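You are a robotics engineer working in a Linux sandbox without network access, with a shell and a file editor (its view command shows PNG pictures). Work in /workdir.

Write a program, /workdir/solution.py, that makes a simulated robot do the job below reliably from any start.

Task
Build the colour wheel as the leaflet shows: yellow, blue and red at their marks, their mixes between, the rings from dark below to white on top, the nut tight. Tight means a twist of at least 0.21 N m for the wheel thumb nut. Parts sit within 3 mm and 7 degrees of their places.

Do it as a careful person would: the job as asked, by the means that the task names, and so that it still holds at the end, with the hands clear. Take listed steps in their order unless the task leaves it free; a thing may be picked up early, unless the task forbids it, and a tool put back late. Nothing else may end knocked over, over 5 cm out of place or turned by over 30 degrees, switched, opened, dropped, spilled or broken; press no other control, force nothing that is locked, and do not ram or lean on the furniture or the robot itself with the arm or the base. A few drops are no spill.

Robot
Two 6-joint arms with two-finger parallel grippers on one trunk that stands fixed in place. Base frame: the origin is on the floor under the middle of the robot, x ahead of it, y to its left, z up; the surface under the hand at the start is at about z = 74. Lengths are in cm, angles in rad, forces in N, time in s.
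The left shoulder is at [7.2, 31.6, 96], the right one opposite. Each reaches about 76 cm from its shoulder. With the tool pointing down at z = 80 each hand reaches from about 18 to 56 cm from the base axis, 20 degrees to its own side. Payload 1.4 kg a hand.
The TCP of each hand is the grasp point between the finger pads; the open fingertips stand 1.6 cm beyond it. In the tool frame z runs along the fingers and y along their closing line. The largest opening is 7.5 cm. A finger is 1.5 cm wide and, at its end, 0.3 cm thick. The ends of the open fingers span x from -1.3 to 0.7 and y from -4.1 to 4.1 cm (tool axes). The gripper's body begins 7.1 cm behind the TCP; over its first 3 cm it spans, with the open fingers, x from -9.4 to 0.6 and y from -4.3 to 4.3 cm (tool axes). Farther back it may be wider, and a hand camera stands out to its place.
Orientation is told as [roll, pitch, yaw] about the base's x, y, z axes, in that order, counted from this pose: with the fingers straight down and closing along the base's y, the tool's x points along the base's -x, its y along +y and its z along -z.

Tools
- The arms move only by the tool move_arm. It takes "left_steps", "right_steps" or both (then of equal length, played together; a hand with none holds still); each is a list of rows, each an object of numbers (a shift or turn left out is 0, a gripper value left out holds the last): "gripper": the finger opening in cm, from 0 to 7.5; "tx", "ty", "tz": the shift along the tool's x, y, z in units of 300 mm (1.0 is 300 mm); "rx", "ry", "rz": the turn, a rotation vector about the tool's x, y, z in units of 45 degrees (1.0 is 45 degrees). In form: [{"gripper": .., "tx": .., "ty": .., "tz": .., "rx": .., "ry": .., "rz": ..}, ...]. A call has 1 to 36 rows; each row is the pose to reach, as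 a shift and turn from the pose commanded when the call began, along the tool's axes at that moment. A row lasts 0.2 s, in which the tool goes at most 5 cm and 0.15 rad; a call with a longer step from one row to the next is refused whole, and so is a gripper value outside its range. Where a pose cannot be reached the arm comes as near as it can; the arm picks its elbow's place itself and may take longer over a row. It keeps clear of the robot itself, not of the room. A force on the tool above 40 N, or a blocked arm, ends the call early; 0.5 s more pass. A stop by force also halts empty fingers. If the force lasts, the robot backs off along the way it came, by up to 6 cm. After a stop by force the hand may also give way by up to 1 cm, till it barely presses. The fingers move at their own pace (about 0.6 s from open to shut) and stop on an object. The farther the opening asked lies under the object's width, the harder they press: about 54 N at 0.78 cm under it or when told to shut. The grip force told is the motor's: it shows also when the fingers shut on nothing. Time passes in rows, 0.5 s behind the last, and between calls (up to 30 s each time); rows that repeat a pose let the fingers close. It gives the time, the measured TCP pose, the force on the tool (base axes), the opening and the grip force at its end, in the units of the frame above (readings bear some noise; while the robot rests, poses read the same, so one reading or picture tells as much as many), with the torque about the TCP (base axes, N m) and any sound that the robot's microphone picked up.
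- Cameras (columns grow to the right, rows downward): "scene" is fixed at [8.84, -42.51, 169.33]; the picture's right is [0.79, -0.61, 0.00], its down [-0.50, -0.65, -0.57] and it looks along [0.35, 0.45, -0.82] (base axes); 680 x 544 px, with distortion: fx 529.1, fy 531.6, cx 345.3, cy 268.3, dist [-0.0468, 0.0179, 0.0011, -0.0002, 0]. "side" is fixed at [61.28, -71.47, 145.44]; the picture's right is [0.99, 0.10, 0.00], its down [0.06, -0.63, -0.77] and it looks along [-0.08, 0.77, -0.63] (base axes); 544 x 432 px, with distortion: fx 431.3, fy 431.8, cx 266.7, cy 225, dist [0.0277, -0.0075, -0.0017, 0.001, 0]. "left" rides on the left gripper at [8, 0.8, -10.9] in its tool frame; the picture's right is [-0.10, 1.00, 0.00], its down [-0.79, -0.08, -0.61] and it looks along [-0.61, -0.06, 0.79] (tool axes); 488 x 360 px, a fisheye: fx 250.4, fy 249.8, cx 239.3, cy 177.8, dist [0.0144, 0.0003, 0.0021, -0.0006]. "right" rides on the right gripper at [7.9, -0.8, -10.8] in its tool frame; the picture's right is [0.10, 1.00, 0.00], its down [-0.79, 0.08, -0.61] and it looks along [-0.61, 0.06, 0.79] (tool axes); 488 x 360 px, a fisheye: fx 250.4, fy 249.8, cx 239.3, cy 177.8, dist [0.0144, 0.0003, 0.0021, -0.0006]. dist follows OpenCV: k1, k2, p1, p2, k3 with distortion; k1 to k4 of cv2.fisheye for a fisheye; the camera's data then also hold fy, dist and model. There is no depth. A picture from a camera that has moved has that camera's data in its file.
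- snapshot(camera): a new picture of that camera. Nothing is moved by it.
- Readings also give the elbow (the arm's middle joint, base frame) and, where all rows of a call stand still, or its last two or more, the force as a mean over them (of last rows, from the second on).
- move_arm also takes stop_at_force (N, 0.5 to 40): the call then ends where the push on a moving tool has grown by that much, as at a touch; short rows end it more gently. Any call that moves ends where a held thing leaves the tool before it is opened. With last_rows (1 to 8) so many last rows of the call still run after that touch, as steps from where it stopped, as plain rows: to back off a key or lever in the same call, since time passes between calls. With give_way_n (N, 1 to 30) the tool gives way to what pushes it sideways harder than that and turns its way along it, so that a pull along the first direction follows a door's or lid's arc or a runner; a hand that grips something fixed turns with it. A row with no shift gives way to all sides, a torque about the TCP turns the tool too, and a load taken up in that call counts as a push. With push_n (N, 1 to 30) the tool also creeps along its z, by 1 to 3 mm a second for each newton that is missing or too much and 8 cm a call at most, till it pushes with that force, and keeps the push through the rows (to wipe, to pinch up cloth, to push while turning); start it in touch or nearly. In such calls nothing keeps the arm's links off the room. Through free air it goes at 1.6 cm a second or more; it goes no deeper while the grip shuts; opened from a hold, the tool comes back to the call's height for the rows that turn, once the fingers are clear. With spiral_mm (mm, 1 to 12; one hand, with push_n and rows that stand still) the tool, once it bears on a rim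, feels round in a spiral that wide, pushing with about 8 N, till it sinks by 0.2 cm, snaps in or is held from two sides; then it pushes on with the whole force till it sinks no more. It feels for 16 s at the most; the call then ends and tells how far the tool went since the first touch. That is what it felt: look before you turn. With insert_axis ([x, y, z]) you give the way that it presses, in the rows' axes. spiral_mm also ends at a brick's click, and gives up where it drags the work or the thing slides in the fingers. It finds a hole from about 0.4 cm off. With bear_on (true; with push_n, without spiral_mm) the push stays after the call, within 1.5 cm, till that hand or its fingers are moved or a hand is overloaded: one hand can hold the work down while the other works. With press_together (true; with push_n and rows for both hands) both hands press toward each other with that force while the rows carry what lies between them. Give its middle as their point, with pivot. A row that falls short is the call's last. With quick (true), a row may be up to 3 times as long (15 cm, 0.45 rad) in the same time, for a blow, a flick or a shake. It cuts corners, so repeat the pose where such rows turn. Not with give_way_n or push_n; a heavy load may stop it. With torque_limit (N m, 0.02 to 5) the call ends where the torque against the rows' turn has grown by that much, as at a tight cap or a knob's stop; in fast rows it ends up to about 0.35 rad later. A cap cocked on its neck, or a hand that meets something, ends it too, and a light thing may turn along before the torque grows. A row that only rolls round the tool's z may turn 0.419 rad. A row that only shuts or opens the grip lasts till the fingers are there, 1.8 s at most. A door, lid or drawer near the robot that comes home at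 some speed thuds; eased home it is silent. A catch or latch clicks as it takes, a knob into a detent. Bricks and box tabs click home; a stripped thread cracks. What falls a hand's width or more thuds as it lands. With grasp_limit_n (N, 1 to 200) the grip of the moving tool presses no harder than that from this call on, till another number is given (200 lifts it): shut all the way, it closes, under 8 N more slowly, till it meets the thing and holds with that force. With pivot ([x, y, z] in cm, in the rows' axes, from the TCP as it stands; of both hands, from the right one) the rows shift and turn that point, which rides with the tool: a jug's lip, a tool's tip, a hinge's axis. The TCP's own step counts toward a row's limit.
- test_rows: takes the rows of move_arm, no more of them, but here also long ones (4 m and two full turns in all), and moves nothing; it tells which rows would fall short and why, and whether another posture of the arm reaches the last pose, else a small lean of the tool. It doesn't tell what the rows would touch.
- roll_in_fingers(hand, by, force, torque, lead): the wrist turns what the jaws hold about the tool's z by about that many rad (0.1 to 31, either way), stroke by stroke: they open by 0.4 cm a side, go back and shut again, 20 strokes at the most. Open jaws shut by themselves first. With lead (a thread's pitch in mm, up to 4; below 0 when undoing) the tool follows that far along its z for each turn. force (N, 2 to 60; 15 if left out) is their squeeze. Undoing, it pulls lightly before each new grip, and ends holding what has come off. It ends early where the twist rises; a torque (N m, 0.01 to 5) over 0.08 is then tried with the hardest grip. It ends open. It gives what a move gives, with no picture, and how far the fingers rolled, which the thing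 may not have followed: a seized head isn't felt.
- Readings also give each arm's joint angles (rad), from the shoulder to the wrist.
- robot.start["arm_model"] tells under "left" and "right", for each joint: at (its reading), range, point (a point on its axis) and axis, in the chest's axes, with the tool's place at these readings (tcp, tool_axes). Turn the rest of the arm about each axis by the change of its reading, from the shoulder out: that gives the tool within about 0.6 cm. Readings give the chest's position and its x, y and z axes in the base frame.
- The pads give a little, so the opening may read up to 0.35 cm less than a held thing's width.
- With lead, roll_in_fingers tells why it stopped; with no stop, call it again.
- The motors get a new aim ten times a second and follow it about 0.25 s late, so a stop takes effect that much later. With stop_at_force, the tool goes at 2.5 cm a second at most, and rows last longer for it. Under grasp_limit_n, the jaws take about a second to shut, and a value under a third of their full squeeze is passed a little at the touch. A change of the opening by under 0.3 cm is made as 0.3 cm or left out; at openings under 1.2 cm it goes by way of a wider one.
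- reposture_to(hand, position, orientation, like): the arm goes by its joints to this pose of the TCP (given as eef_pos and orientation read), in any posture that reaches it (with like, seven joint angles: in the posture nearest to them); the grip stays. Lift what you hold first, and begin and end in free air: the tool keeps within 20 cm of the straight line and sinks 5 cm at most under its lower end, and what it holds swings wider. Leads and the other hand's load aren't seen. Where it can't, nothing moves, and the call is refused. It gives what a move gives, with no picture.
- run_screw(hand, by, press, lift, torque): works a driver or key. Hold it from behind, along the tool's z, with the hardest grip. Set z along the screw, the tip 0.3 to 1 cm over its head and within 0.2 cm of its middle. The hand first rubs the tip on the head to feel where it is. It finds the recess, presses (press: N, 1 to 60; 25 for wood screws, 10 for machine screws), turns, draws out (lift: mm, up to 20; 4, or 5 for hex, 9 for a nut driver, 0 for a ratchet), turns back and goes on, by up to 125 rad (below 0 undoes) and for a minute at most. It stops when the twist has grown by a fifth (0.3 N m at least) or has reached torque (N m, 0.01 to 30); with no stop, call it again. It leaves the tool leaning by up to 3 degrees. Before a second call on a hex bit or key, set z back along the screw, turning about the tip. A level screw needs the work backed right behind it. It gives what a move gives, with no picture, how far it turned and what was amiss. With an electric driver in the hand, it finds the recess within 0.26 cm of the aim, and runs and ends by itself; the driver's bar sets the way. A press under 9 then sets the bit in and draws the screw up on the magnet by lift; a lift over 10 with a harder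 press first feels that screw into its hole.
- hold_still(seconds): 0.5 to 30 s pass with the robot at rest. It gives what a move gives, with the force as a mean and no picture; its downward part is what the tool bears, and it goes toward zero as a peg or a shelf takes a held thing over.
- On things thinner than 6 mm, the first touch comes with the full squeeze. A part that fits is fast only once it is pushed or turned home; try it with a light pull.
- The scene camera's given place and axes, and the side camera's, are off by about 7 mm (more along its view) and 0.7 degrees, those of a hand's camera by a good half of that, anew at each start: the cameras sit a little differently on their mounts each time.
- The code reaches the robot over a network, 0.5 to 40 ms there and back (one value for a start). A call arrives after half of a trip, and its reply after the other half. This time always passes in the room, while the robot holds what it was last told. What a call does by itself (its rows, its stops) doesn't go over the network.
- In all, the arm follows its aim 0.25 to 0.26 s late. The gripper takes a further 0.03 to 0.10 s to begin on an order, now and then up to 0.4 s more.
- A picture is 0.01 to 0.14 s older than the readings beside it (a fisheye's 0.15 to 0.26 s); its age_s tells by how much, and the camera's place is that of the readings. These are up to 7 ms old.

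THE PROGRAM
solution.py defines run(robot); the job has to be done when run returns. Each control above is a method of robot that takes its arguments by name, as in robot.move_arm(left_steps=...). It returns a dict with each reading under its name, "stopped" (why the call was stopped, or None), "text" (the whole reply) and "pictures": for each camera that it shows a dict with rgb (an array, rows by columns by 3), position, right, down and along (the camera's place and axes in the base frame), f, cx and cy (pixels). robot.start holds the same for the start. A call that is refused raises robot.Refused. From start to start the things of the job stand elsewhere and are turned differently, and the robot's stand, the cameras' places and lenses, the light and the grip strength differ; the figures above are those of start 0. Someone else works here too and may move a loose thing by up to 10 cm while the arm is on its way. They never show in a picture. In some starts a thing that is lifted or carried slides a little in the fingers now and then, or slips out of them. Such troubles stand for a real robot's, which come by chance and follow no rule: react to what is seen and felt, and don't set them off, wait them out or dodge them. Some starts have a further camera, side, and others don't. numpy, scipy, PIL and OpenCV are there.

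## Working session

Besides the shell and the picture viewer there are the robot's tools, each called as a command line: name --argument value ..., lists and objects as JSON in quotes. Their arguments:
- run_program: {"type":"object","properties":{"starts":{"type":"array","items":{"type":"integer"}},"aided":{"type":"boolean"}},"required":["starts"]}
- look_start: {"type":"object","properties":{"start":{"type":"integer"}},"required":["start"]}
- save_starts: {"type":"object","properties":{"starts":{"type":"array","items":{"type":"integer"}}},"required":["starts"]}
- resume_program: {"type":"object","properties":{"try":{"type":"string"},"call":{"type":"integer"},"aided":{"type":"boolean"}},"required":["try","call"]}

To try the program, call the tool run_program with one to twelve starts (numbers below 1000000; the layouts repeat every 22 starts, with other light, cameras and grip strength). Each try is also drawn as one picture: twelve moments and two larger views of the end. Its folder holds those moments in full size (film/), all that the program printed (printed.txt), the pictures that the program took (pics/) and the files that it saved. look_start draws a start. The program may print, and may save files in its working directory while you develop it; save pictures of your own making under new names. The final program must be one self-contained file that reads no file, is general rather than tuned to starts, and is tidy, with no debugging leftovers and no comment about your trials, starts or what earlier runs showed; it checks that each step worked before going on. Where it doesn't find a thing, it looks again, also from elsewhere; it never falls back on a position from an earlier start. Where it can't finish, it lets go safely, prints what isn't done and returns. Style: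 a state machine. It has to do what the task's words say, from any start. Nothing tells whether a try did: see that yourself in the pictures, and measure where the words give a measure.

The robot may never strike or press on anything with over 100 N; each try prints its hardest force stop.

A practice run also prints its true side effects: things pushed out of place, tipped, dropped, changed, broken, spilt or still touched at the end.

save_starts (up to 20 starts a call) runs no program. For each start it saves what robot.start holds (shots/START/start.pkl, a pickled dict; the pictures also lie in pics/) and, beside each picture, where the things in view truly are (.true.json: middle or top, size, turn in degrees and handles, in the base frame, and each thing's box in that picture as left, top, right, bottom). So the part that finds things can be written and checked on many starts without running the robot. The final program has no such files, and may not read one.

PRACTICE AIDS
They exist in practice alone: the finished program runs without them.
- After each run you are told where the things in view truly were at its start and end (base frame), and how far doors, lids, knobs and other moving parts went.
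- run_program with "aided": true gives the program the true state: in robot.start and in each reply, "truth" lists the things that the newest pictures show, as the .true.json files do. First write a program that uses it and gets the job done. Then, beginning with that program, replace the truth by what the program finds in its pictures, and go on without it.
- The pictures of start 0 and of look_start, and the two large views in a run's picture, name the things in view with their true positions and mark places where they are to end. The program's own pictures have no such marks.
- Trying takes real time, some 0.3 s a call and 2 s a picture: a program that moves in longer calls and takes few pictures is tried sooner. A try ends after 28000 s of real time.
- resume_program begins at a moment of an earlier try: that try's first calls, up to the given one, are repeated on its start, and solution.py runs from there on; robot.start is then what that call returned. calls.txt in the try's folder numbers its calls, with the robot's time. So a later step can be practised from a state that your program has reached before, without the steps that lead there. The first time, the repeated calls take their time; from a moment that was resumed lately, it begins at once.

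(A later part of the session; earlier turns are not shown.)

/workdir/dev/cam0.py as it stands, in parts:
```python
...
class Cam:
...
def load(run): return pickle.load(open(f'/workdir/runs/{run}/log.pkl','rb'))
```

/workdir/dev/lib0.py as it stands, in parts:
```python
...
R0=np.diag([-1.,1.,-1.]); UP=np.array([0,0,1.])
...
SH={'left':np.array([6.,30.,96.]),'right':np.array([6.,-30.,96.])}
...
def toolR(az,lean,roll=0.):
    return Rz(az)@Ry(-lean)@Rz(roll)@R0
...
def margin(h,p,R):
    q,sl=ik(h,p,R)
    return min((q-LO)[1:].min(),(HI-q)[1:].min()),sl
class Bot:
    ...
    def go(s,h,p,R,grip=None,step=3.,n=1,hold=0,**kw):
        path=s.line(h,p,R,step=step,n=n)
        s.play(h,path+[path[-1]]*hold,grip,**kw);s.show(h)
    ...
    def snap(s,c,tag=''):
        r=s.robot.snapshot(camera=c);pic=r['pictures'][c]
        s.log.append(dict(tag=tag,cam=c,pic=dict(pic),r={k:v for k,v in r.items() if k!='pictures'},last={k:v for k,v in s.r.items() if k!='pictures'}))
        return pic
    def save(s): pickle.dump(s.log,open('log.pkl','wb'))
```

View /workdir/v/a.png

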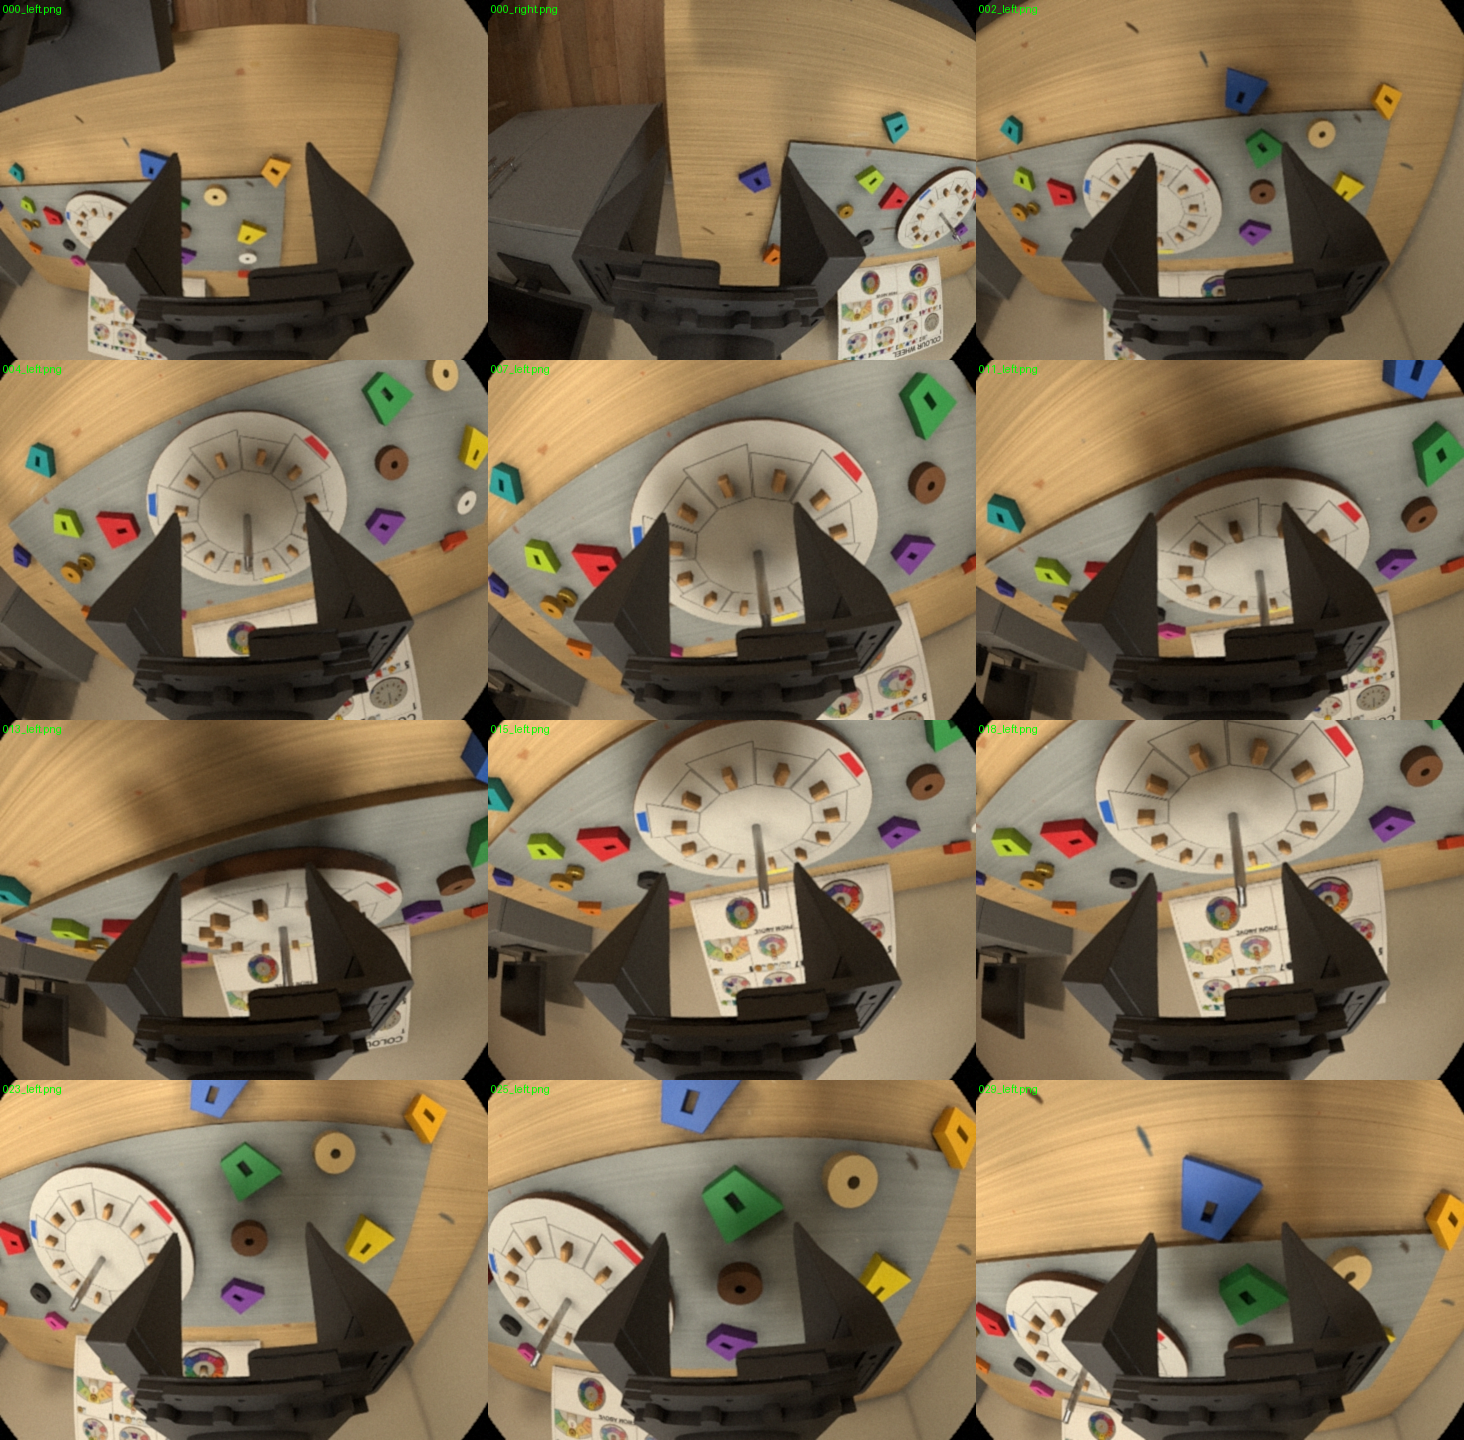

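```bash
cd /workdir/dev; cat > e5.py <<'EOF'
def run(robot):
    b=Bot(robot)
    for h,sg in (('left',1),('right',-1)):
        p=np.array([30,30*sg,92.])
        b.r=robot.reposture_to(hand=h,position=list(p),orientation=[0,0,0]);b.cmd[h]=(p,R0.copy())
        b.go(h,[25,30*sg,84],toolR(0,-.45),hold=1)
        for op in (7.5,5,2.5,0):
            b.go(h,*b.cmd[h],grip=op,hold=5);b.snap(h,'fing')
        b.go(h,p,R0,grip=7.5)
    if abs(robot.start['left_eef_pos'][0]-18.75)<.05:
        b.go('right',[36,-12,90],toolR(np.pi/2,1.0))
        for az in (0,-np.pi/2,np.pi/2,np.pi/4):
            b.go('left',[36,12,92],toolR(az,0),hold=1);b.snap('right','see');b.snap('side','see')
        b.go('left',[36,12,92],toolR(0,0),grip=0,hold=4);b.snap('right','see')
        b.go('left',[36,12,92],toolR(np.pi/2,0),grip=0,hold=4);b.snap('right','see')
    b.save()
EOF
cat lib0.py e5.py > ../solution.py
python3 - <<'EOF'
from cam0 import *
for n in range(8):
    s=pickle.load(open(f'/workdir/shots/{n}/start.pkl','rb'))
    for h in SH:
        c=Cam(s['pictures'][h]);R=Rot.from_euler('xyz',s[h+'_orientation']).as_matrix()@R0;p=np.array(s[h+'_eef_pos'])
        print(n,h,R.T@(c.p-p),(R.T@c.R).T.ravel(),c.f,c.c,c.rgb.shape)
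for p,R in (([25,30,84],toolR(0,-.45)),): print(margin('left',np.array(p,float),R))
print(margin('right',np.array([36,-12,90.]),toolR(np.pi/2,1.0)))
for az in (0,-np.pi/2,np.pi/2,np.pi/4): print(margin('left',np.array([36,12,92.]),toolR(az,0)))
EOF
```

```text
0 left [  7.908   0.856 -10.95 ] [-0.098  0.995  0.001 -0.787 -0.077 -0.613 -0.61  -0.061  0.79 ] [250.4 249.8] [239.3 177.8] (360, 488, 3)
0 right [  7.917  -0.828 -10.85 ] [ 0.098  0.995  0.    -0.786  0.078 -0.613 -0.61   0.06   0.79 ] [250.4 249.8] [239.3 177.8] (360, 488, 3)
1 left [  8.106   0.714 -10.8  ] [-0.098  0.995  0.001 -0.787 -0.077 -0.612 -0.609 -0.061  0.791] [250.4 249.8] [239.3 177.8] (360, 488, 3)
1 right [  8.058  -0.808 -10.972] [ 0.097  0.995  0.001 -0.787  0.077 -0.612 -0.61   0.059  0.791] [250.4 249.8] [239.3 177.8] (360, 488, 3)
2 left [  8.108   0.893 -10.946] [-0.098  0.995 -0.001 -0.786 -0.078 -0.613 -0.61  -0.06   0.79 ] [250.4 249.8] [239.3 177.8] (360, 488, 3)
2 right [  7.964  -0.728 -11.012] [ 0.095  0.995  0.    -0.787  0.076 -0.612 -0.609  0.058  0.791] [250.4 249.8] [239.3 177.8] (360, 488, 3)
3 left [  7.886   0.67  -10.943] [-0.097  0.995 -0.002 -0.787 -0.078 -0.612 -0.609 -0.058  0.791] [250.4 249.8] [239.3 177.8] (360, 488, 3)
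3 right [  8.069  -0.81  -10.989] [ 0.099  0.995  0.    -0.787  0.079 -0.612 -0.609  0.06   0.791] [250.4 249.8] [239.3 177.8] (360, 488, 3)
4 left [  7.942   0.72  -10.931] [-0.095  0.995 -0.001 -0.787 -0.076 -0.612 -0.61  -0.058  0.791] [250.4 249.8] [239.3 177.8] (360, 488, 3)
4 right [  8.018  -0.811 -11.   ] [ 0.1    0.995 -0.002 -0.787  0.078 -0.612 -0.609  0.063  0.791] [250.4 249.8] [239.3 177.8] (360, 488, 3)
5 left [  8.13    0.846 -10.975] [-0.096  0.995  0.001 -0.787 -0.076 -0.612 -0.61  -0.06   0.791] [250.4 249.8] [239.3 177.8] (360, 488, 3)
5 right [  8.006  -0.729 -10.96 ] [ 0.1    0.995  0.002 -0.785  0.08  -0.614 -0.611  0.06   0.789] [250.4 249.8] [239.3 177.8] (360, 488, 3)
6 left [  7.922   0.694 -10.934] [-0.098  0.995  0.002 -0.788 -0.076 -0.611 -0.608 -0.062  0.791] [250.4 249.8] [239.3 177.8] (360, 488, 3)
6 right [  8.039  -0.808 -11.001] [ 0.097  0.995  0.001 -0.788  0.077 -0.611 -0.608  0.059  0.792] [250.4 249.8] [239.3 177.8] (360, 488, 3)
7 left [  8.014   0.604 -10.961] [-0.096  0.995  0.    -0.786 -0.076 -0.613 -0.61  -0.059  0.79 ] [250.4 249.8] [239.3 177.8] (360, 488, 3)
7 right [  8.047  -0.772 -11.006] [ 0.098  0.995  0.001 -0.786  0.079 -0.613 -0.61   0.059  0.79 ] [250.4 249.8] [239.3 177.8] (360, 488, 3)
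(np.float64(0.4365066922992056), 19.2741922657178)
(np.float64(0.5690467227599662), 21.87739123401137)
(np.float64(0.3469615539740243), 9.704287990523802)
(np.float64(0.3712542804968475), 10.915268231932245)
(np.float64(0.06258120486547214), 14.767437040883152)
(np.float64(0.3887693753022632), 11.899789555153184)
```

run_program --starts '[0,1,2,3,4,5]' --aided true

```text
start 0: the program ran to its end; ended at 49 s after 39 calls; force stops 0; side effects: none; picture: runs/006_start0/film.png
truly, at the start (base frame, cm): wheel base middle [54.0, 16.0, 80.8], turned -90.0 degrees; yellow colour block middle [54.2, 51.3, 76.1], turned 60.0 degrees; lime colour block middle [45.1, -10.4, 76.1], turned -123.0 degrees; green colour block middle [44.3, 36.1, 76.1], turned -56.0 degrees; teal colour block middle [34.7, -8.3, 74.9], turned -139.0 degrees; blue colour block middle [35.8, 33.6, 74.9], turned 66.0 degrees; indigo colour block middle [46.8, -31.4, 74.9], turned 123.0 degrees; violet colour block middle [62.5, 34.2, 76.1], turned -42.0 degrees; magenta colour block middle [70.1, -5.7, 76.1], turned -76.0 degrees; red colour block middle [49.7, -1.9, 76.1], turned 168.0 degrees; vermilion colour block middle [72.4, 49.9, 75.8], turned 81.0 degrees; orange colour block middle [66.8, -25.0, 76.1], turned 55.0 degrees; amber colour block middle [37.5, 56.7, 75.5], turned -34.0 degrees; black tone ring middle [62.0, -4.0, 76.0], turned -90.0 degrees; umber tone ring middle [53.0, 36.0, 76.0], turned -90.0 degrees; ochre tone ring middle [54.1, -18.8, 76.0], turned -171.0 degrees
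truly, at the end (base frame, cm): wheel base middle [54.0, 16.0, 80.8], turned -90.0 degrees; yellow colour block middle [54.2, 51.3, 76.1], turned 60.0 degrees; lime colour block middle [45.1, -10.4, 76.1], turned -123.0 degrees; green colour block middle [44.3, 36.1, 76.1], turned -56.0 degrees; teal colour block middle [34.7, -8.3, 74.9], turned -139.0 degrees; blue colour block middle [35.8, 33.6, 74.9], turned 66.0 degrees; indigo colour block middle [46.8, -31.4, 74.9], turned 123.0 degrees; violet colour block middle [62.5, 34.2, 76.1], turned -42.0 degrees; magenta colour block middle [70.1, -5.7, 76.1], turned -76.0 degrees; red colour block middle [49.7, -1.9, 76.1], turned 168.0 degrees; vermilion colour block middle [72.4, 49.9, 75.8], turned 81.0 degrees; orange colour block middle [66.8, -25.0, 76.1], turned 55.0 degrees; amber colour block middle [37.5, 56.7, 75.5], turned -34.0 degrees; black tone ring middle [62.0, -4.0, 76.0], turned -90.0 degrees; umber tone ring middle [53.0, 36.0, 76.0], turned -90.0 degrees; ochre tone ring middle [54.1, -18.8, 76.0], turned -171.0 degrees
-0.2, -0.1] T [0.0, 0.02, -0.02] op 7.5 0.1 q [0.003 0.091 2.004 1.101 1.575 0.014]
t=14.6 right p [ 25.28 -30.16  84.53] err [ 0.28 -0.16  0.53] rerr [ 0.007 -0.802  0.974] F [0.3, -0.3, 0.7] T [0.03, 0.03, 0.05] op 7.5 0.1 q [ 0.     0.447  2.019  1.112  1.578 -0.014]
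t=16.3 right p [ 25.26 -30.16  84.53] err [ 0.26 -0.16  0.53] rerr [ 0.007 -0.802  0.974] F [0.3, 0.2, 1.1] T [0.01, 0.04, 0.0] op 7.5 0.1 q [ 0.     0.447  2.019  1.112  1.578 -0.014]
t=18.3 right p [ 25.25 -30.12  84.52] err [ 0.25 -0.12  0.52] rerr [-0.046 -0.688  0.941] F [-0.1, -0.1, 1.0] T [0.02, 0.01, 0.06] op 5.01 0.1 q [ 0.002  0.447  2.019  1.112  1.578 -0.012]
t=20.3 right p [ 25.23 -30.16  84.51] err [ 0.23 -0.16  0.51] rerr [-0.047 -0.688  0.827] F [-0.7, 1.0, 0.4] T [0.02, 0.03, 0.05] op 2.49 0.1 q [ 0.     0.449  2.019  1.112  1.578 -0.012]
t=22.3 right p [ 25.22 -30.1   84.51] err [ 0.22 -0.1   0.51] rerr [-0.099 -0.688  0.737] F [-0.4, 0.4, 0.2] T [0.01, 0.04, 0.03] op 0.0 41.2 q [ 0.002  0.449  2.021  1.112  1.578 -0.009]
t=23.7 right p [ 28.91 -30.17  91.49] err [-1.09 -0.17 -0.51] rerr [-0.532  2.976  0.644] F [0.0, -0.2, 0.1] T [-0.02, 0.03, 0.02] op 7.5 0.1 q [ 0.002  0.089  2.004  1.101  1.58  -0.009]
t=27.4 right p [ 35.12 -12.77  89.59] err [-0.88 -0.77 -0.41] rerr [-1.859  2.712 -2.323] F [-1.2, -0.1, 0.1] T [-0.07, 0.05, 0.0] op 7.5 0.1 q [ 0.202  0.145  2.182  0.52   0.635 -1.152]
t=29.5 left p [36.13 11.99 92.21] err [ 0.13 -0.01  0.21] rerr [-1.385 -1.192 -0.931] F [-2.4, 1.0, -0.2] T [-0.03, -0.03, 0.0] op 7.5 0.1 q [-0.476  0.442  1.511  1.159  1.583 -0.461]
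t=33.1 left p [35.97 12.1  91.32] err [-0.03  0.1  -0.68] rerr [0.377 1.61  1.713] F [1.7, -1.2, -0.5] T [0.02, 0.03, 0.0] op 7.5 0.0 q [-0.632  0.442  1.552  1.175  1.583  0.909]
t=39.4 left p [35.55 11.95 91.46] err [-0.45 -0.05 -0.54] rerr [ 0.314  2.231 -1.415] F [2.4, -1.2, 0.8] T [0.0, 0.03, -0.03] op 7.5 0.0 q [-0.426  0.269  1.78   1.129  1.58  -1.972]
t=41.6 left p [35.82 11.9  92.19] err [-0.18 -0.1   0.19] rerr [-0.926 -0.617  1.183] F [-1.5, 0.2, 0.3] T [0.01, -0.02, 0.02] op 7.5 0.1 q [-0.422  0.344  1.651  1.129  1.58  -1.23 ]
t=44.4 left p [36.09 11.93 92.31] err [ 0.09 -0.07  0.31] rerr [-1.077 -0.93   1.424] F [-1.2, 1.0, -0.2] T [-0.01, -0.04, 0.0] op 0.0 41.7 q [-0.476  0.445  1.503  1.171  1.58  -0.501]
t=48.5 left p [35.68 11.98 91.53] err [-0.32 -0.02 -0.47] rerr [ 0.191  2.004 -1.074] F [1.9, -0.5, 0.5] T [0.01, 0.04, -0.03] op 0.0 41.5 q [-0.424  0.269  1.778  1.127  1.58  -1.977]

start 1: the program ran to its end; ended at 23 s after 22 calls; force stops 0; side effects: none; picture: runs/006_start1/film.png
truly, at the start (base frame, cm): wheel base middle [54.0, 1.0, 80.8], turned -90.0 degrees; yellow colour block middle [53.5, 29.6, 76.1], turned -130.0 degrees; lime colour block middle [45.1, -30.2, 76.1], turned 57.0 degrees; green colour block middle [38.3, 18.7, 75.8], turned 171.0 degrees; teal colour block middle [52.9, -19.0, 76.1], turned -99.0 degrees; blue colour block middle [48.6, 43.6, 76.1], turned 93.0 degrees; indigo colour block middle [39.6, -44.8, 74.9], turned 72.0 degrees; violet colour block middle [66.6, 21.7, 76.1], turned -47.0 degrees; magenta colour block middle [69.7, -42.9, 75.9], turned -124.0 degrees; red colour block middle [38.7, -17.2, 75.8], turned -164.0 degrees; vermilion colour block middle [67.5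, 32.5, 76.1], turned -86.0 degrees; orange colour block middle [60.7, -25.9, 76.1], turned -94.0 degrees; amber colour block middle [36.9, 30.0, 75.5], turned -47.0 degrees; black tone ring middle [62.0, -19.0, 76.0], turned -90.0 degrees; umber tone ring middle [53.0, 21.0, 76.0], turned -90.0 degrees; ochre tone ring middle [51.9, -45.3, 74.8], turned 55.0 degrees
truly, at the end (base frame, cm): wheel base middle [54.0, 1.0, 80.8], turned -90.0 degrees; yellow colour block middle [53.5, 29.6, 76.1], turned -130.0 degrees; lime colour block middle [45.1, -30.2, 76.1], turned 57.0 degrees; green colour block middle [38.3, 18.7, 75.8], turned 171.0 degrees; teal colour block middle [52.9, -19.0, 76.1], turned -99.0 degrees; blue colour block middle [48.6, 43.6, 76.1], turned 93.0 degrees; indigo colour block middle [39.6, -44.8, 74.9], turned 72.0 degrees; violet colour block middle [66.6, 21.7, 76.1], turned -47.0 degrees; magenta colour block middle [69.7, -42.9, 75.9], turned -124.0 degrees; red colour block middle [38.7, -17.2, 75.8], turned -164.0 degrees; vermilion colour block middle [67.5, 32.5, 76.1], turned -86.0 degrees; orange colour block middle [60.7, -25.9, 76.1], turned -94.0 degrees; amber colour block middle [36.9, 30.0, 75.5], turned -47.0 degrees; black tone ring middle [62.0, -19.0, 76.0], turned -90.0 degrees; umber tone ring middle [53.0, 21.0, 76.0], turned -90.0 degrees; ochre tone ring middle [51.9, -45.3, 74.8], turned 55.0 degrees
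t=2.7 left p [25.77 30.11 84.23] err [0.77 0.11 0.23] rerr [-0.378 -2.003 -0.634] F [1.2, -0.6, 1.4] T [-0.01, -0.01, 0.0] op 7.5 0.1 q [0.002 0.449 2.016 1.091 1.571 0.014]
t=4.4 left p [25.75 30.1  84.23] err [0.75 0.1  0.23] rerr [-0.378 -2.003 -0.634] F [0.6, 0.2, 0.1] T [0.02, -0.03, -0.01] op 7.5 0.2 q [0.002 0.449 2.018 1.091 1.571 0.014]
t=6.4 left p [25.73 30.11 84.23] err [0.73 0.11 0.23] rerr [-0.274 -1.946 -0.682] F [-0.9, -0.5, 0.3] T [-0.02, -0.03, -0.04] op 4.99 0.0 q [0.002 0.449 2.018 1.091 1.571 0.014]
t=8.3 left p [25.71 30.09 84.2 ] err [0.71 0.09 0.2 ] rerr [-0.273 -1.889 -0.682] F [0.8, 0.0, 0.3] T [-0.02, -0.05, -0.01] op 2.5 0.1 q [0.002 0.45  2.018 1.091 1.571 0.014]
t=10.3 left p [25.69 30.09 84.2 ] err [0.69 0.09 0.2 ] rerr [-0.273 -1.889 -0.682] F [0.2, -0.6, 0.2] T [0.0, -0.04, -0.03] op 0.0 40.1 q [0.002 0.45  2.018 1.091 1.571 0.014]
t=11.7 left p [28.93 30.19 91.29] err [-1.07  0.19 -0.71] rerr [ 0.131  3.036 -0.633] F [-1.1, 0.8, -1.2] T [0.03, 0.01, 0.01] op 7.5 0.1 q [0.003 0.093 2.011 1.093 1.569 0.014]
t=14.3 right p [ 25.07 -29.72  84.55] err [0.07 0.28 0.55] rerr [ 1.189 -0.164  0.231] F [0.0, -0.8, 0.7] T [0.01, 0.05, 0.05] op 7.5 0.0 q [ 0.002  0.45   2.019  1.119  1.553 -0.01 ]
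t=16.1 right p [ 25.06 -29.72  84.54] err [0.06 0.28 0.54] rerr [ 1.189 -0.164  0.231] F [0.8, 0.1, 0.6] T [0.01, 0.01, 0.0] op 7.5 0.1 q [ 0.002  0.45   2.021  1.117  1.553 -0.01 ]
t=18.0 right p [ 25.05 -29.71  84.53] err [0.05 0.29 0.53] rerr [ 1.189 -0.164  0.231] F [0.7, -0.2, 0.2] T [0.02, 0.06, -0.02] op 4.99 0.1 q [ 0.003  0.45   2.021  1.117  1.553 -0.01 ]
t=20.0 right p [ 25.03 -29.72  84.52] err [0.03 0.28 0.52] rerr [ 1.086 -0.223  0.166] F [1.7, -0.9, 0.2] T [0.04, 0.04, 0.01] op 2.5 0.1 q [ 0.002  0.45   2.021  1.117  1.553 -0.009]
t=22.0 right p [ 25.02 -29.71  84.51] err [0.02 0.29 0.51] rerr [ 1.084 -0.05   0.279] F [0.1, 0.1, 1.6] T [0.0, 0.02, 0.02] op 0.0 39.9 q [ 0.003  0.45   2.021  1.117  1.553 -0.009]
t=23.3 right p [ 28.7  -29.76  91.41] err [-1.3   0.24 -0.59] rerr [0.674 2.925 0.498] F [0.0, -1.2, -0.6] T [-0.01, -0.02, 0.01] op 7.48 0.2 q [ 0.003  0.08   2.016  1.094  1.559 -0.005]

start 2: the program ran to its end; ended at 24 s after 22 calls; force stops 0; side effects: none; picture: runs/006_start2/film.png
truly, at the start (base frame, cm): wheel base middle [54.4, -2.4, 80.8], turned -90.0 degrees; yellow colour block middle [34.9, 22.5, 74.9], turned 46.0 degrees; lime colour block middle [53.7, -47.7, 75.5], turned -22.0 degrees; green colour block middle [44.6, 17.8, 76.1], turned -56.0 degrees; teal colour block middle [45.5, -26.4, 76.1], turned -14.0 degrees; blue colour block middle [41.0, 38.4, 76.1], turned -156.0 degrees; indigo colour block middle [37.5, -37.8, 75.5], turned -121.0 degrees; violet colour block middle [69.0, 17.8, 76.1], turned 97.0 degrees; magenta colour block middle [70.7, -27.2, 76.1], turned 150.0 degrees; red colour block middle [36.2, -25.1, 74.9], turned 108.0 degrees; vermilion colour block middle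 [61.7, 43.4, 75.4], turned 127.0 degrees; orange colour block middle [72.3, -37.5, 76.0], turned -54.0 degrees; amber colour block middle [35.5, 29.7, 74.9], turned -1.0 degrees; black tone ring middle [62.4, -22.4, 76.0], turned -90.0 degrees; umber tone ring middle [53.3, 17.6, 76.0], turned -90.0 degrees; ochre tone ring middle [53.6, -38.6, 76.0], turned 0.0 degrees
truly, at the end (base frame, cm): wheel base middle [54.4, -2.4, 80.8], turned -90.0 degrees; yellow colour block middle [34.9, 22.5, 74.9], turned 46.0 degrees; lime colour block middle [53.7, -47.7, 75.5], turned -22.0 degrees; green colour block middle [44.6, 17.8, 76.1], turned -56.0 degrees; teal colour block middle [45.5, -26.4, 76.1], turned -14.0 degrees; blue colour block middle [41.0, 38.4, 76.1], turned -156.0 degrees; indigo colour block middle [37.5, -37.8, 75.5], turned -121.0 degrees; violet colour block middle [69.0, 17.8, 76.1], turned 97.0 degrees; magenta colour block middle [70.7, -27.2, 76.1], turned 150.0 degrees; red colour block middle [36.2, -25.1, 74.9], turned 108.0 degrees; vermilion colour block middle [61.7, 43.4, 75.4], turned 127.0 degrees; orange colour block middle [72.3, -37.5, 76.0], turned -54.0 degrees; amber colour block middle [35.5, 29.7, 74.9], turned -1.0 degrees; black tone ring middle [62.4, -22.4, 76.0], turned -90.0 degrees; umber tone ring middle [53.3, 17.6, 76.0], turned -90.0 degrees; ochre tone ring middle [53.6, -38.6, 76.0], turned 0.0 degrees
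t=2.7 left p [25.32 30.31 84.44] err [0.32 0.31 0.44] rerr [ 0.67  -1.206 -0.718] F [0.8, -0.4, 0.8] T [0.02, 0.0, 0.0] op 7.5 0.1 q [0.    0.443 2.023 1.105 1.555 0.007]
t=4.4 left p [25.3  30.32 84.43] err [0.3  0.32 0.43] rerr [ 0.67  -1.091 -0.719] F [-0.5, -0.8, 1.2] T [0.05, 0.0, -0.05] op 7.5 0.0 q [0.    0.445 2.023 1.105 1.555 0.007]
t=6.4 left p [25.27 30.31 84.39] err [0.27 0.31 0.39] rerr [ 0.617 -0.977 -0.809] F [-0.6, 0.5, 1.1] T [0.02, 0.04, -0.06] op 5.0 0.1 q [0.    0.447 2.023 1.105 1.555 0.007]
t=8.4 left p [25.24 30.3  84.36] err [0.24 0.3  0.36] rerr [ 0.618 -0.805 -0.81 ] F [-0.6, 0.5, 0.6] T [0.02, 0.0, -0.04] op 2.5 0.1 q [0.    0.449 2.023 1.105 1.555 0.007]
t=10.4 left p [25.24 30.33 84.36] err [0.24 0.33 0.36] rerr [ 0.619 -0.804 -0.581] F [0.1, -0.8, 1.2] T [0.0, 0.02, 0.02] op 0.0 44.7 q [0.002 0.449 2.023 1.105 1.557 0.007]
t=11.8 left p [29.1  30.16 91.44] err [-0.9   0.16 -0.56] rerr [ 0.302  2.92  -0.637] F [-0.5, -1.4, 0.1] T [0.0, 0.02, 0.03] op 7.46 0.1 q [0.    0.094 2.    1.098 1.564 0.01 ]
t=14.5 right p [ 25.02 -29.96  84.61] err [0.02 0.04 0.61] rerr [ 0.621 -0.168  0.389] F [-1.2, 0.0, 0.8] T [0.04, 0.04, 0.02] op 7.5 0.0 q [-0.002  0.447  2.021  1.121  1.564 -0.012]
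t=16.2 right p [ 25.01 -29.96  84.59] err [0.01 0.04 0.59] rerr [ 0.621 -0.168  0.389] F [0.0, -0.1, 0.2] T [0.02, 0.06, 0.0] op 7.5 0.0 q [-0.002  0.447  2.023  1.119  1.564 -0.012]
t=18.2 right p [ 25.   -29.98  84.59] err [0.   0.02 0.59] rerr [ 0.621 -0.168  0.389] F [-0.1, 0.3, -0.3] T [0.04, 0.05, 0.02] op 5.0 0.0 q [-0.002  0.447  2.023  1.119  1.564 -0.012]
t=20.2 right p [ 24.99 -29.98  84.58] err [-0.01  0.02  0.58] rerr [ 0.62  -0.169  0.275] F [0.0, 0.9, 1.4] T [-0.02, 0.06, 0.02] op 2.5 0.1 q [-0.002  0.447  2.023  1.119  1.564 -0.012]
t=22.2 right p [ 24.99 -29.96  84.57] err [-0.01  0.04  0.57] rerr [ 0.62  -0.111  0.389] F [-0.4, 0.1, 0.8] T [-0.01, 0.01, 0.03] op 0.0 44.5 q [-0.002  0.447  2.023  1.119  1.564 -0.012]
t=23.6 right p [ 29.15 -30.08  91.39] err [-0.85 -0.08 -0.61] rerr [-0.123  2.291  0.403] F [-0.3, 0.1, -0.5] T [-0.02, -0.02, -0.02] op 7.5 0.1 q [ 0.     0.087  2.007  1.087  1.573 -0.009]

start 3: the program ran to its end; ended at 23 s after 22 calls; force stops 0; side effects: none; picture: runs/006_start3/film.png
truly, at the start (base frame, cm): wheel base middle [54.0, 6.0, 80.8], turned -90.0 degrees; yellow colour block middle [53.5, 34.6, 76.1], turned -130.0 degrees; lime colour block middle [43.9, -32.0, 76.1], turned -93.0 degrees; green colour block middle [42.5, 25.6, 76.1], turned -134.0 degrees; teal colour block middle [52.9, -14.0, 76.1], turned -99.0 degrees; blue colour block middle [53.6, 44.3, 76.1], turned -62.0 degrees; indigo colour block middle [41.1, -39.9, 75.4], turned -34.0 degrees; violet colour block middle [72.9, 39.0, 75.7], turned 41.0 degrees; magenta colour block middle [60.9, -38.1, 75.7], turned 179.0 degrees; red colour block middle [35.0, -18.7, 74.9], turned 117.0 degrees; vermilion colour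 block middle [72.5, 21.9, 75.8], turned -127.0 degrees; orange colour block middle [70.3, -28.1, 76.1], turned -176.0 degrees; amber colour block middle [45.0, 47.5, 76.1], turned -125.0 degrees; black tone ring middle [62.0, -14.0, 76.0], turned -90.0 degrees; umber tone ring middle [53.0, 26.0, 76.0], turned -90.0 degrees; ochre tone ring middle [54.7, -30.2, 76.0], turned -74.0 degrees
truly, at the end (base frame, cm): wheel base middle [54.0, 6.0, 80.8], turned -90.0 degrees; yellow colour block middle [53.5, 34.6, 76.1], turned -130.0 degrees; lime colour block middle [43.9, -32.0, 76.1], turned -93.0 degrees; green colour block middle [42.5, 25.6, 76.1], turned -134.0 degrees; teal colour block middle [52.9, -14.0, 76.1], turned -99.0 degrees; blue colour block middle [53.6, 44.3, 76.1], turned -62.0 degrees; indigo colour block middle [41.1, -39.9, 75.4], turned -34.0 degrees; violet colour block middle [72.9, 39.0, 75.7], turned 41.0 degrees; magenta colour block middle [60.9, -38.1, 75.7], turned 179.0 degrees; red colour block middle [35.0, -18.7, 74.9], turned 117.0 degrees; vermilion colour block middle [72.5, 21.9, 75.8], turned -127.0 degrees; orange colour block middle [70.3, -28.1, 76.1], turned -176.0 degrees; amber colour block middle [45.0, 47.5, 76.1], turned -125.0 degrees; black tone ring middle [62.0, -14.0, 76.0], turned -90.0 degrees; umber tone ring middle [53.0, 26.0, 76.0], turned -90.0 degrees; ochre tone ring middle [54.7, -30.2, 76.0], turned -74.0 degrees
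t=2.7 left p [25.66 30.13 84.15] err [0.66 0.13 0.15] rerr [-0.114 -1.661 -0.639] F [0.6, 1.3, 1.3] T [0.01, 0.02, -0.04] op 7.51 0.1 q [0.002 0.452 2.018 1.091 1.568 0.012]
t=4.5 left p [25.64 30.13 84.14] err [0.64 0.13 0.14] rerr [-0.114 -1.661 -0.639] F [0.2, -0.1, 0.8] T [0.04, -0.01, 0.02] op 7.51 0.0 q [0.002 0.452 2.018 1.091 1.568 0.012]
t=6.4 left p [25.62 30.12 84.13] err [0.62 0.12 0.13] rerr [-0.115 -1.604 -0.754] F [-1.4, 0.5, 0.5] T [0.01, -0.02, -0.01] op 5.0 0.1 q [0.    0.454 2.019 1.091 1.568 0.012]
t=8.4 left p [25.61 30.16 84.12] err [0.61 0.16 0.12] rerr [-0.113 -1.604 -0.639] F [-0.6, -0.2, 1.3] T [-0.01, -0.02, 0.01] op 2.52 0.1 q [0.002 0.454 2.019 1.091 1.568 0.012]
t=10.3 left p [25.59 30.14 84.11] err [0.59 0.14 0.11] rerr [-0.113 -1.604 -0.639] F [-0.2, -0.5, 0.8] T [0.01, -0.02, -0.04] op 0.0 38.3 q [0.002 0.454 2.019 1.093 1.568 0.012]
t=11.7 left p [29.06 30.15 91.39] err [-0.94  0.15 -0.61] rerr [ 0.132  3.093 -0.633] F [-0.4, 0.4, -0.7] T [0.0, 0.06, -0.03] op 7.48 0.1 q [0.002 0.098 2.    1.1   1.568 0.012]
t=14.2 right p [ 25.15 -30.18  84.62] err [ 0.15 -0.18  0.62] rerr [ 0.11  -0.801  0.868] F [-0.7, -0.6, 0.6] T [0.02, 0.04, 0.0] op 7.51 0.0 q [-0.002  0.442  2.025  1.114  1.576 -0.016]
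t=15.9 right p [ 25.13 -30.18  84.61] err [ 0.13 -0.18  0.61] rerr [ 0.109 -0.687  0.867] F [0.8, 0.8, 1.0] T [-0.02, 0.04, 0.06] op 7.51 0.1 q [-0.002  0.442  2.025  1.114  1.576 -0.016]
t=17.9 right p [ 25.12 -30.18  84.6 ] err [ 0.12 -0.18  0.6 ] rerr [ 0.108 -0.687  0.753] F [0.4, -0.1, 0.2] T [-0.01, 0.03, 0.06] op 5.0 0.1 q [-0.002  0.442  2.025  1.114  1.576 -0.014]
t=19.8 right p [ 25.1  -30.17  84.59] err [ 0.1  -0.17  0.59] rerr [ 0.108 -0.687  0.753] F [-0.5, 0.2, 1.3] T [0.02, 0.02, 0.01] op 2.52 0.1 q [-0.002  0.442  2.025  1.112  1.576 -0.014]
t=21.7 right p [ 25.07 -30.13  84.58] err [ 0.07 -0.13  0.58] rerr [ 0.109 -0.687  0.867] F [-0.3, 0.6, -0.3] T [0.04, 0.01, -0.01] op 0.0 38.6 q [ 0.     0.442  2.026  1.114  1.576 -0.014]
t=23.1 right p [ 29.04 -30.22  91.38] err [-0.96 -0.22 -0.62] rerr [-0.535  3.205  0.702] F [-0.2, 0.5, -0.3] T [-0.04, 0.03, 0.02] op 7.48 0.2 q [ 0.     0.098  2.     1.1    1.58  -0.012]

start 4: the program ran to its end; ended at 24 s after 22 calls; force stops 0; side effects: none; picture: runs/006_start4/film.png
truly, at the start (base frame, cm): wheel base middle [54.4, 5.6, 80.8], turned -90.0 degrees; yellow colour block middle [54.1, 34.2, 76.1], turned -130.0 degrees; lime colour block middle [39.9, -36.4, 76.1], turned 135.0 degrees; green colour block middle [37.5, 28.5, 75.5], turned -118.0 degrees; teal colour block middle [53.3, -14.4, 76.1], turned -99.0 degrees; blue colour block middle [53.1, 47.3, 76.1], turned 24.0 degrees; indigo colour block middle [35.3, -27.4, 74.9], turned 66.0 degrees; violet colour block middle [62.8, 25.7, 76.1], turned -68.0 degrees; magenta colour block middle [69.7, -35.2, 76.1], turned -21.0 degrees; red colour block middle [41.2, -13.9, 76.1], turned -81.0 degrees; vermilion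 colour block middle [66.6, 36.6, 76.1], turned 77.0 degrees; orange colour block middle [64.5, -26.8, 76.1], turned -136.0 degrees; amber colour block middle [34.6, 42.6, 74.9], turned -109.0 degrees; black tone ring middle [62.1, -13.4, 76.0], turned 23.0 degrees; umber tone ring middle [53.5, 25.6, 76.0], turned -90.0 degrees; ochre tone ring middle [52.5, -36.4, 76.0], turned 42.0 degrees
truly, at the end (base frame, cm): wheel base middle [54.4, 5.6, 80.8], turned -90.0 degrees; yellow colour block middle [54.1, 34.2, 76.1], turned -130.0 degrees; lime colour block middle [39.9, -36.4, 76.1], turned 135.0 degrees; green colour block middle [37.5, 28.5, 75.5], turned -118.0 degrees; teal colour block middle [53.3, -14.4, 76.1], turned -99.0 degrees; blue colour block middle [53.1, 47.3, 76.1], turned 24.0 degrees; indigo colour block middle [35.3, -27.4, 74.9], turned 66.0 degrees; violet colour block middle [62.8, 25.7, 76.1], turned -68.0 degrees; magenta colour block middle [69.7, -35.2, 76.1], turned -21.0 degrees; red colour block middle [41.2, -13.9, 76.1], turned -81.0 degrees; vermilion colour block middle [66.6, 36.6, 76.1], turned 77.0 degrees; orange colour block middle [64.5, -26.8, 76.1], turned -136.0 degrees; amber colour block middle [34.6, 42.6, 74.9], turned -109.0 degrees; black tone ring middle [62.1, -13.4, 76.0], turned 23.0 degrees; umber tone ring middle [53.5, 25.6, 76.0], turned -90.0 degrees; ochre tone ring middle [52.5, -36.4, 76.0], turned 42.0 degrees
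t=2.8 left p [25.09 30.05 84.52] err [0.09 0.05 0.52] rerr [-0.369 -0.684 -0.916] F [0.3, 1.0, 0.3] T [-0.01, 0.01, -0.04] op 7.49 0.0 q [-0.002  0.443  2.026  1.11   1.571  0.016]
t=4.5 left p [25.07 30.05 84.51] err [0.07 0.05 0.51] rerr [-0.368 -0.684 -0.859] F [0.1, 1.1, 0.8] T [-0.04, 0.02, -0.04] op 7.49 0.1 q [-0.002  0.443  2.026  1.11   1.571  0.016]
t=6.5 left p [25.06 30.01 84.51] err [0.06 0.01 0.51] rerr [-0.159 -0.572 -0.728] F [-0.5, 0.0, 0.1] T [-0.02, 0.01, 0.01] op 4.99 0.1 q [-0.002  0.443  2.026  1.11   1.569  0.01 ]
t=8.5 left p [25.05 30.01 84.5 ] err [0.05 0.01 0.5 ] rerr [-0.159 -0.572 -0.728] F [0.4, -0.3, 0.9] T [0.01, 0.02, -0.04] op 2.5 0.0 q [-0.003  0.445  2.026  1.11   1.569  0.01 ]
t=10.4 left p [25.04 30.06 84.49] err [0.04 0.06 0.49] rerr [-0.313 -0.571 -0.425] F [-0.1, -0.3, 0.0] T [0.03, 0.04, -0.02] op 0.0 44.9 q [0.    0.445 2.026 1.11  1.571 0.01 ]
t=11.8 left p [28.93 30.09 91.46] err [-1.07  0.09 -0.54] rerr [ 0.303  2.978 -0.638] F [0.0, -0.5, -0.6] T [0.0, -0.01, -0.01] op 7.45 0.0 q [-0.002  0.091  2.004  1.1    1.566  0.009]
t=14.4 right p [ 25.21 -30.07  84.54] err [ 0.21 -0.07  0.54] rerr [ 0.106 -0.4    0.81 ] F [0.4, -0.3, 1.1] T [-0.03, 0.01, 0.02] op 7.49 0.1 q [ 0.002  0.452  2.016  1.119  1.574 -0.012]
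t=16.1 right p [ 25.2  -30.07  84.53] err [ 0.2  -0.07  0.53] rerr [ 0.106 -0.4    0.81 ] F [0.3, -0.3, 0.7] T [0.02, 0.0, 0.04] op 7.49 0.0 q [ 0.002  0.452  2.016  1.119  1.574 -0.012]
t=18.1 right p [ 25.19 -30.08  84.53] err [ 0.19 -0.08  0.53] rerr [ 0.105 -0.286  0.753] F [-0.8, -0.3, 0.2] T [-0.01, 0.06, 0.03] op 4.99 0.0 q [ 0.002  0.452  2.016  1.119  1.574 -0.01 ]
t=20.1 right p [ 25.18 -30.03  84.52] err [ 0.18 -0.03  0.52] rerr [ 0.001 -0.286  0.573] F [-0.7, -0.4, 1.0] T [-0.02, 0.04, 0.03] op 2.5 0.1 q [ 0.003  0.452  2.016  1.119  1.574 -0.007]
t=22.1 right p [ 25.17 -30.03  84.51] err [ 0.17 -0.03  0.51] rerr [-0.102 -0.287  0.737] F [-0.5, -0.3, 0.5] T [-0.01, 0.02, 0.02] op 0.0 45.1 q [ 0.003  0.452  2.016  1.117  1.576 -0.007]
t=23.5 right p [ 29.02 -30.07  91.47] err [-0.98 -0.07 -0.53] rerr [-0.414  2.806  0.525] F [-0.8, -0.7, -0.5] T [-0.02, 0.04, 0.02] op 7.49 0.2 q [ 0.003  0.089  2.004  1.096  1.578 -0.005]

start 5: the program ran to its end; ended at 23 s after 22 calls; force stops 0; side effects: none; picture: runs/006_start5/film.png
truly, at the start (base frame, cm): wheel base middle [54.0, 6.0, 80.8], turned -90.0 degrees; yellow colour block middle [53.5, 34.6, 76.1], turned -130.0 degrees; lime colour block middle [43.5, -38.0, 75.8], turned -127.0 degrees; green colour block middle [39.6, 27.5, 76.1], turned -105.0 degrees; teal colour block middle [47.9, -12.1, 76.1], turned 71.0 degrees; blue colour block middle [52.6, 45.4, 76.1], turned -5.0 degrees; indigo colour block middle [35.2, -30.8, 74.9], turned -139.0 degrees; violet colour block middle [72.2, 40.7, 75.9], turned -155.0 degrees; magenta colour block middle [69.4, -18.4, 76.1], turned 74.0 degrees; red colour block middle [34.3, -19.9, 74.9], turned -114.0 degrees;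 vermilion colour block middle [70.8, 23.2, 76.1], turned 101.0 degrees; orange colour block middle [68.1, -28.2, 76.1], turned -152.0 degrees; amber colour block middle [43.1, 50.0, 75.7], turned -100.0 degrees; black tone ring middle [62.0, -14.0, 76.0], turned -90.0 degrees; umber tone ring middle [53.0, 26.0, 76.0], turned -90.0 degrees; ochre tone ring middle [52.3, -34.4, 76.0], turned 171.0 degrees
truly, at the end (base frame, cm): wheel base middle [54.0, 6.0, 80.8], turned -90.0 degrees; yellow colour block middle [53.5, 34.6, 76.1], turned -130.0 degrees; lime colour block middle [43.5, -38.0, 75.8], turned -127.0 degrees; green colour block middle [39.6, 27.5, 76.1], turned -105.0 degrees; teal colour block middle [47.9, -12.1, 76.1], turned 71.0 degrees; blue colour block middle [52.6, 45.4, 76.1], turned -5.0 degrees; indigo colour block middle [35.2, -30.8, 74.9], turned -139.0 degrees; violet colour block middle [72.2, 40.7, 75.9], turned -155.0 degrees; magenta colour block middle [69.4, -18.4, 76.1], turned 74.0 degrees; red colour block middle [34.3, -19.9, 74.9], turned -114.0 degrees; vermilion colour block middle [70.8, 23.2, 76.1], turned 101.0 degrees; orange colour block middle [68.1, -28.2, 76.1], turned -152.0 degrees; amber colour block middle [43.1, 50.0, 75.7], turned -100.0 degrees; black tone ring middle [62.0, -14.0, 76.0], turned -90.0 degrees; umber tone ring middle [53.0, 26.0, 76.0], turned -90.0 degrees; ochre tone ring middle [52.3, -34.4, 76.0], turned 171.0 degrees
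t=2.5 left p [25.25 30.1  84.47] err [0.25 0.1  0.47] rerr [ 0.934 -0.568  0.129] F [-0.1, 0.0, 0.7] T [0.04, 0.01, 0.01] op 7.49 0.1 q [-0.002  0.45   2.019  1.112  1.559 -0.012]
t=4.3 left p [25.24 30.1  84.46] err [0.24 0.1  0.46] rerr [ 0.934 -0.568  0.129] F [-0.9, -0.1, 0.9] T [0.01, 0.04, -0.01] op 7.49 0.0 q [-0.002  0.45   2.019  1.112  1.559 -0.012]
t=6.2 left p [25.23 30.11 84.45] err [0.23 0.11 0.45] rerr [ 0.934 -0.567  0.244] F [1.7, 0.1, 0.8] T [0.02, 0.0, -0.01] op 5.0 0.1 q [-0.002  0.45   2.019  1.112  1.559 -0.012]
t=8.1 left p [25.21 30.12 84.44] err [0.21 0.12 0.44] rerr [ 0.934 -0.51   0.243] F [0.2, 0.4, 1.0] T [0.03, 0.02, 0.0] op 2.48 0.1 q [-0.002  0.45   2.019  1.112  1.559 -0.012]
t=10.1 left p [25.18 30.11 84.45] err [0.18 0.11 0.45] rerr [ 0.828 -0.456 -0.052] F [0.9, 0.2, 1.0] T [0.02, 0.03, 0.04] op 0.0 39.7 q [-0.003  0.45   2.021  1.112  1.559 -0.009]
t=11.4 left p [28.66 30.11 91.27] err [-1.34  0.11 -0.73] rerr [0.677 3.096 0.382] F [0.2, 0.4, -1.2] T [0.01, 0.03, 0.02] op 7.49 0.1 q [-0.002  0.086  2.019  1.093  1.561 -0.007]
t=13.9 right p [ 25.58 -30.06  84.3 ] err [ 0.58 -0.06  0.3 ] rerr [ 0.01  -1.604  0.688] F [1.0, 0.1, 0.9] T [-0.04, -0.02, 0.01] op 7.49 0.0 q [ 0.002  0.449  2.018  1.098  1.574 -0.009]
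t=15.6 right p [ 25.56 -30.06  84.3 ] err [ 0.56 -0.06  0.3 ] rerr [ 0.01  -1.604  0.688] F [-0.3, 0.0, 0.5] T [0.0, 0.01, 0.04] op 7.49 0.1 q [ 0.002  0.449  2.018  1.098  1.574 -0.009]
t=17.5 right p [ 25.54 -30.09  84.29] err [ 0.54 -0.09  0.29] rerr [ 0.007 -1.49   0.573] F [0.3, -1.0, 0.9] T [0.01, -0.02, 0.02] op 5.0 0.0 q [ 0.     0.449  2.019  1.098  1.574 -0.009]
t=19.4 right p [ 25.53 -30.06  84.28] err [ 0.53 -0.06  0.28] rerr [ 0.007 -1.49   0.573] F [-0.1, 0.3, 0.3] T [-0.01, -0.02, 0.02] op 2.48 0.0 q [ 0.002  0.449  2.019  1.098  1.574 -0.009]
t=21.4 right p [ 25.53 -30.06  84.26] err [ 0.53 -0.06  0.26] rerr [ 0.007 -1.49   0.573] F [-0.7, 0.5, 0.3] T [0.03, -0.03, -0.01] op 0.0 40.5 q [ 0.     0.45   2.019  1.098  1.574 -0.009]
t=22.7 right p [ 28.81 -30.05  91.47] err [-1.19 -0.05 -0.53] rerr [-0.245  3.207  0.579] F [-0.2, 0.2, -0.6] T [-0.01, 0.0, 0.02] op 7.49 0.1 q [ 0.002  0.089  2.007  1.103  1.574 -0.007]
```

```bash
cd /workdir; python3 - <<'EOF'
import sys;sys.path.insert(0,'dev')
from cam0 import *
L=load('006_start0');S=[l for l in L if l['tag']=='see' and l['cam']=='right']
ims=[]
for l in S:
    im=np.asarray(l['pic']['rgb']);im=(255*(im/255.)**.6).astype(np.uint8)
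    ims.append(cv2.resize(im[40:300,120:400],None,fx=2,fy=2,interpolation=cv2.INTER_CUBIC)[::-1,::-1])
Image.fromarray(np.vstack([np.hstack(ims[:3]),np.hstack(ims[3:])])).save('v/a.png')
EOF
```

```text
(no output)
```

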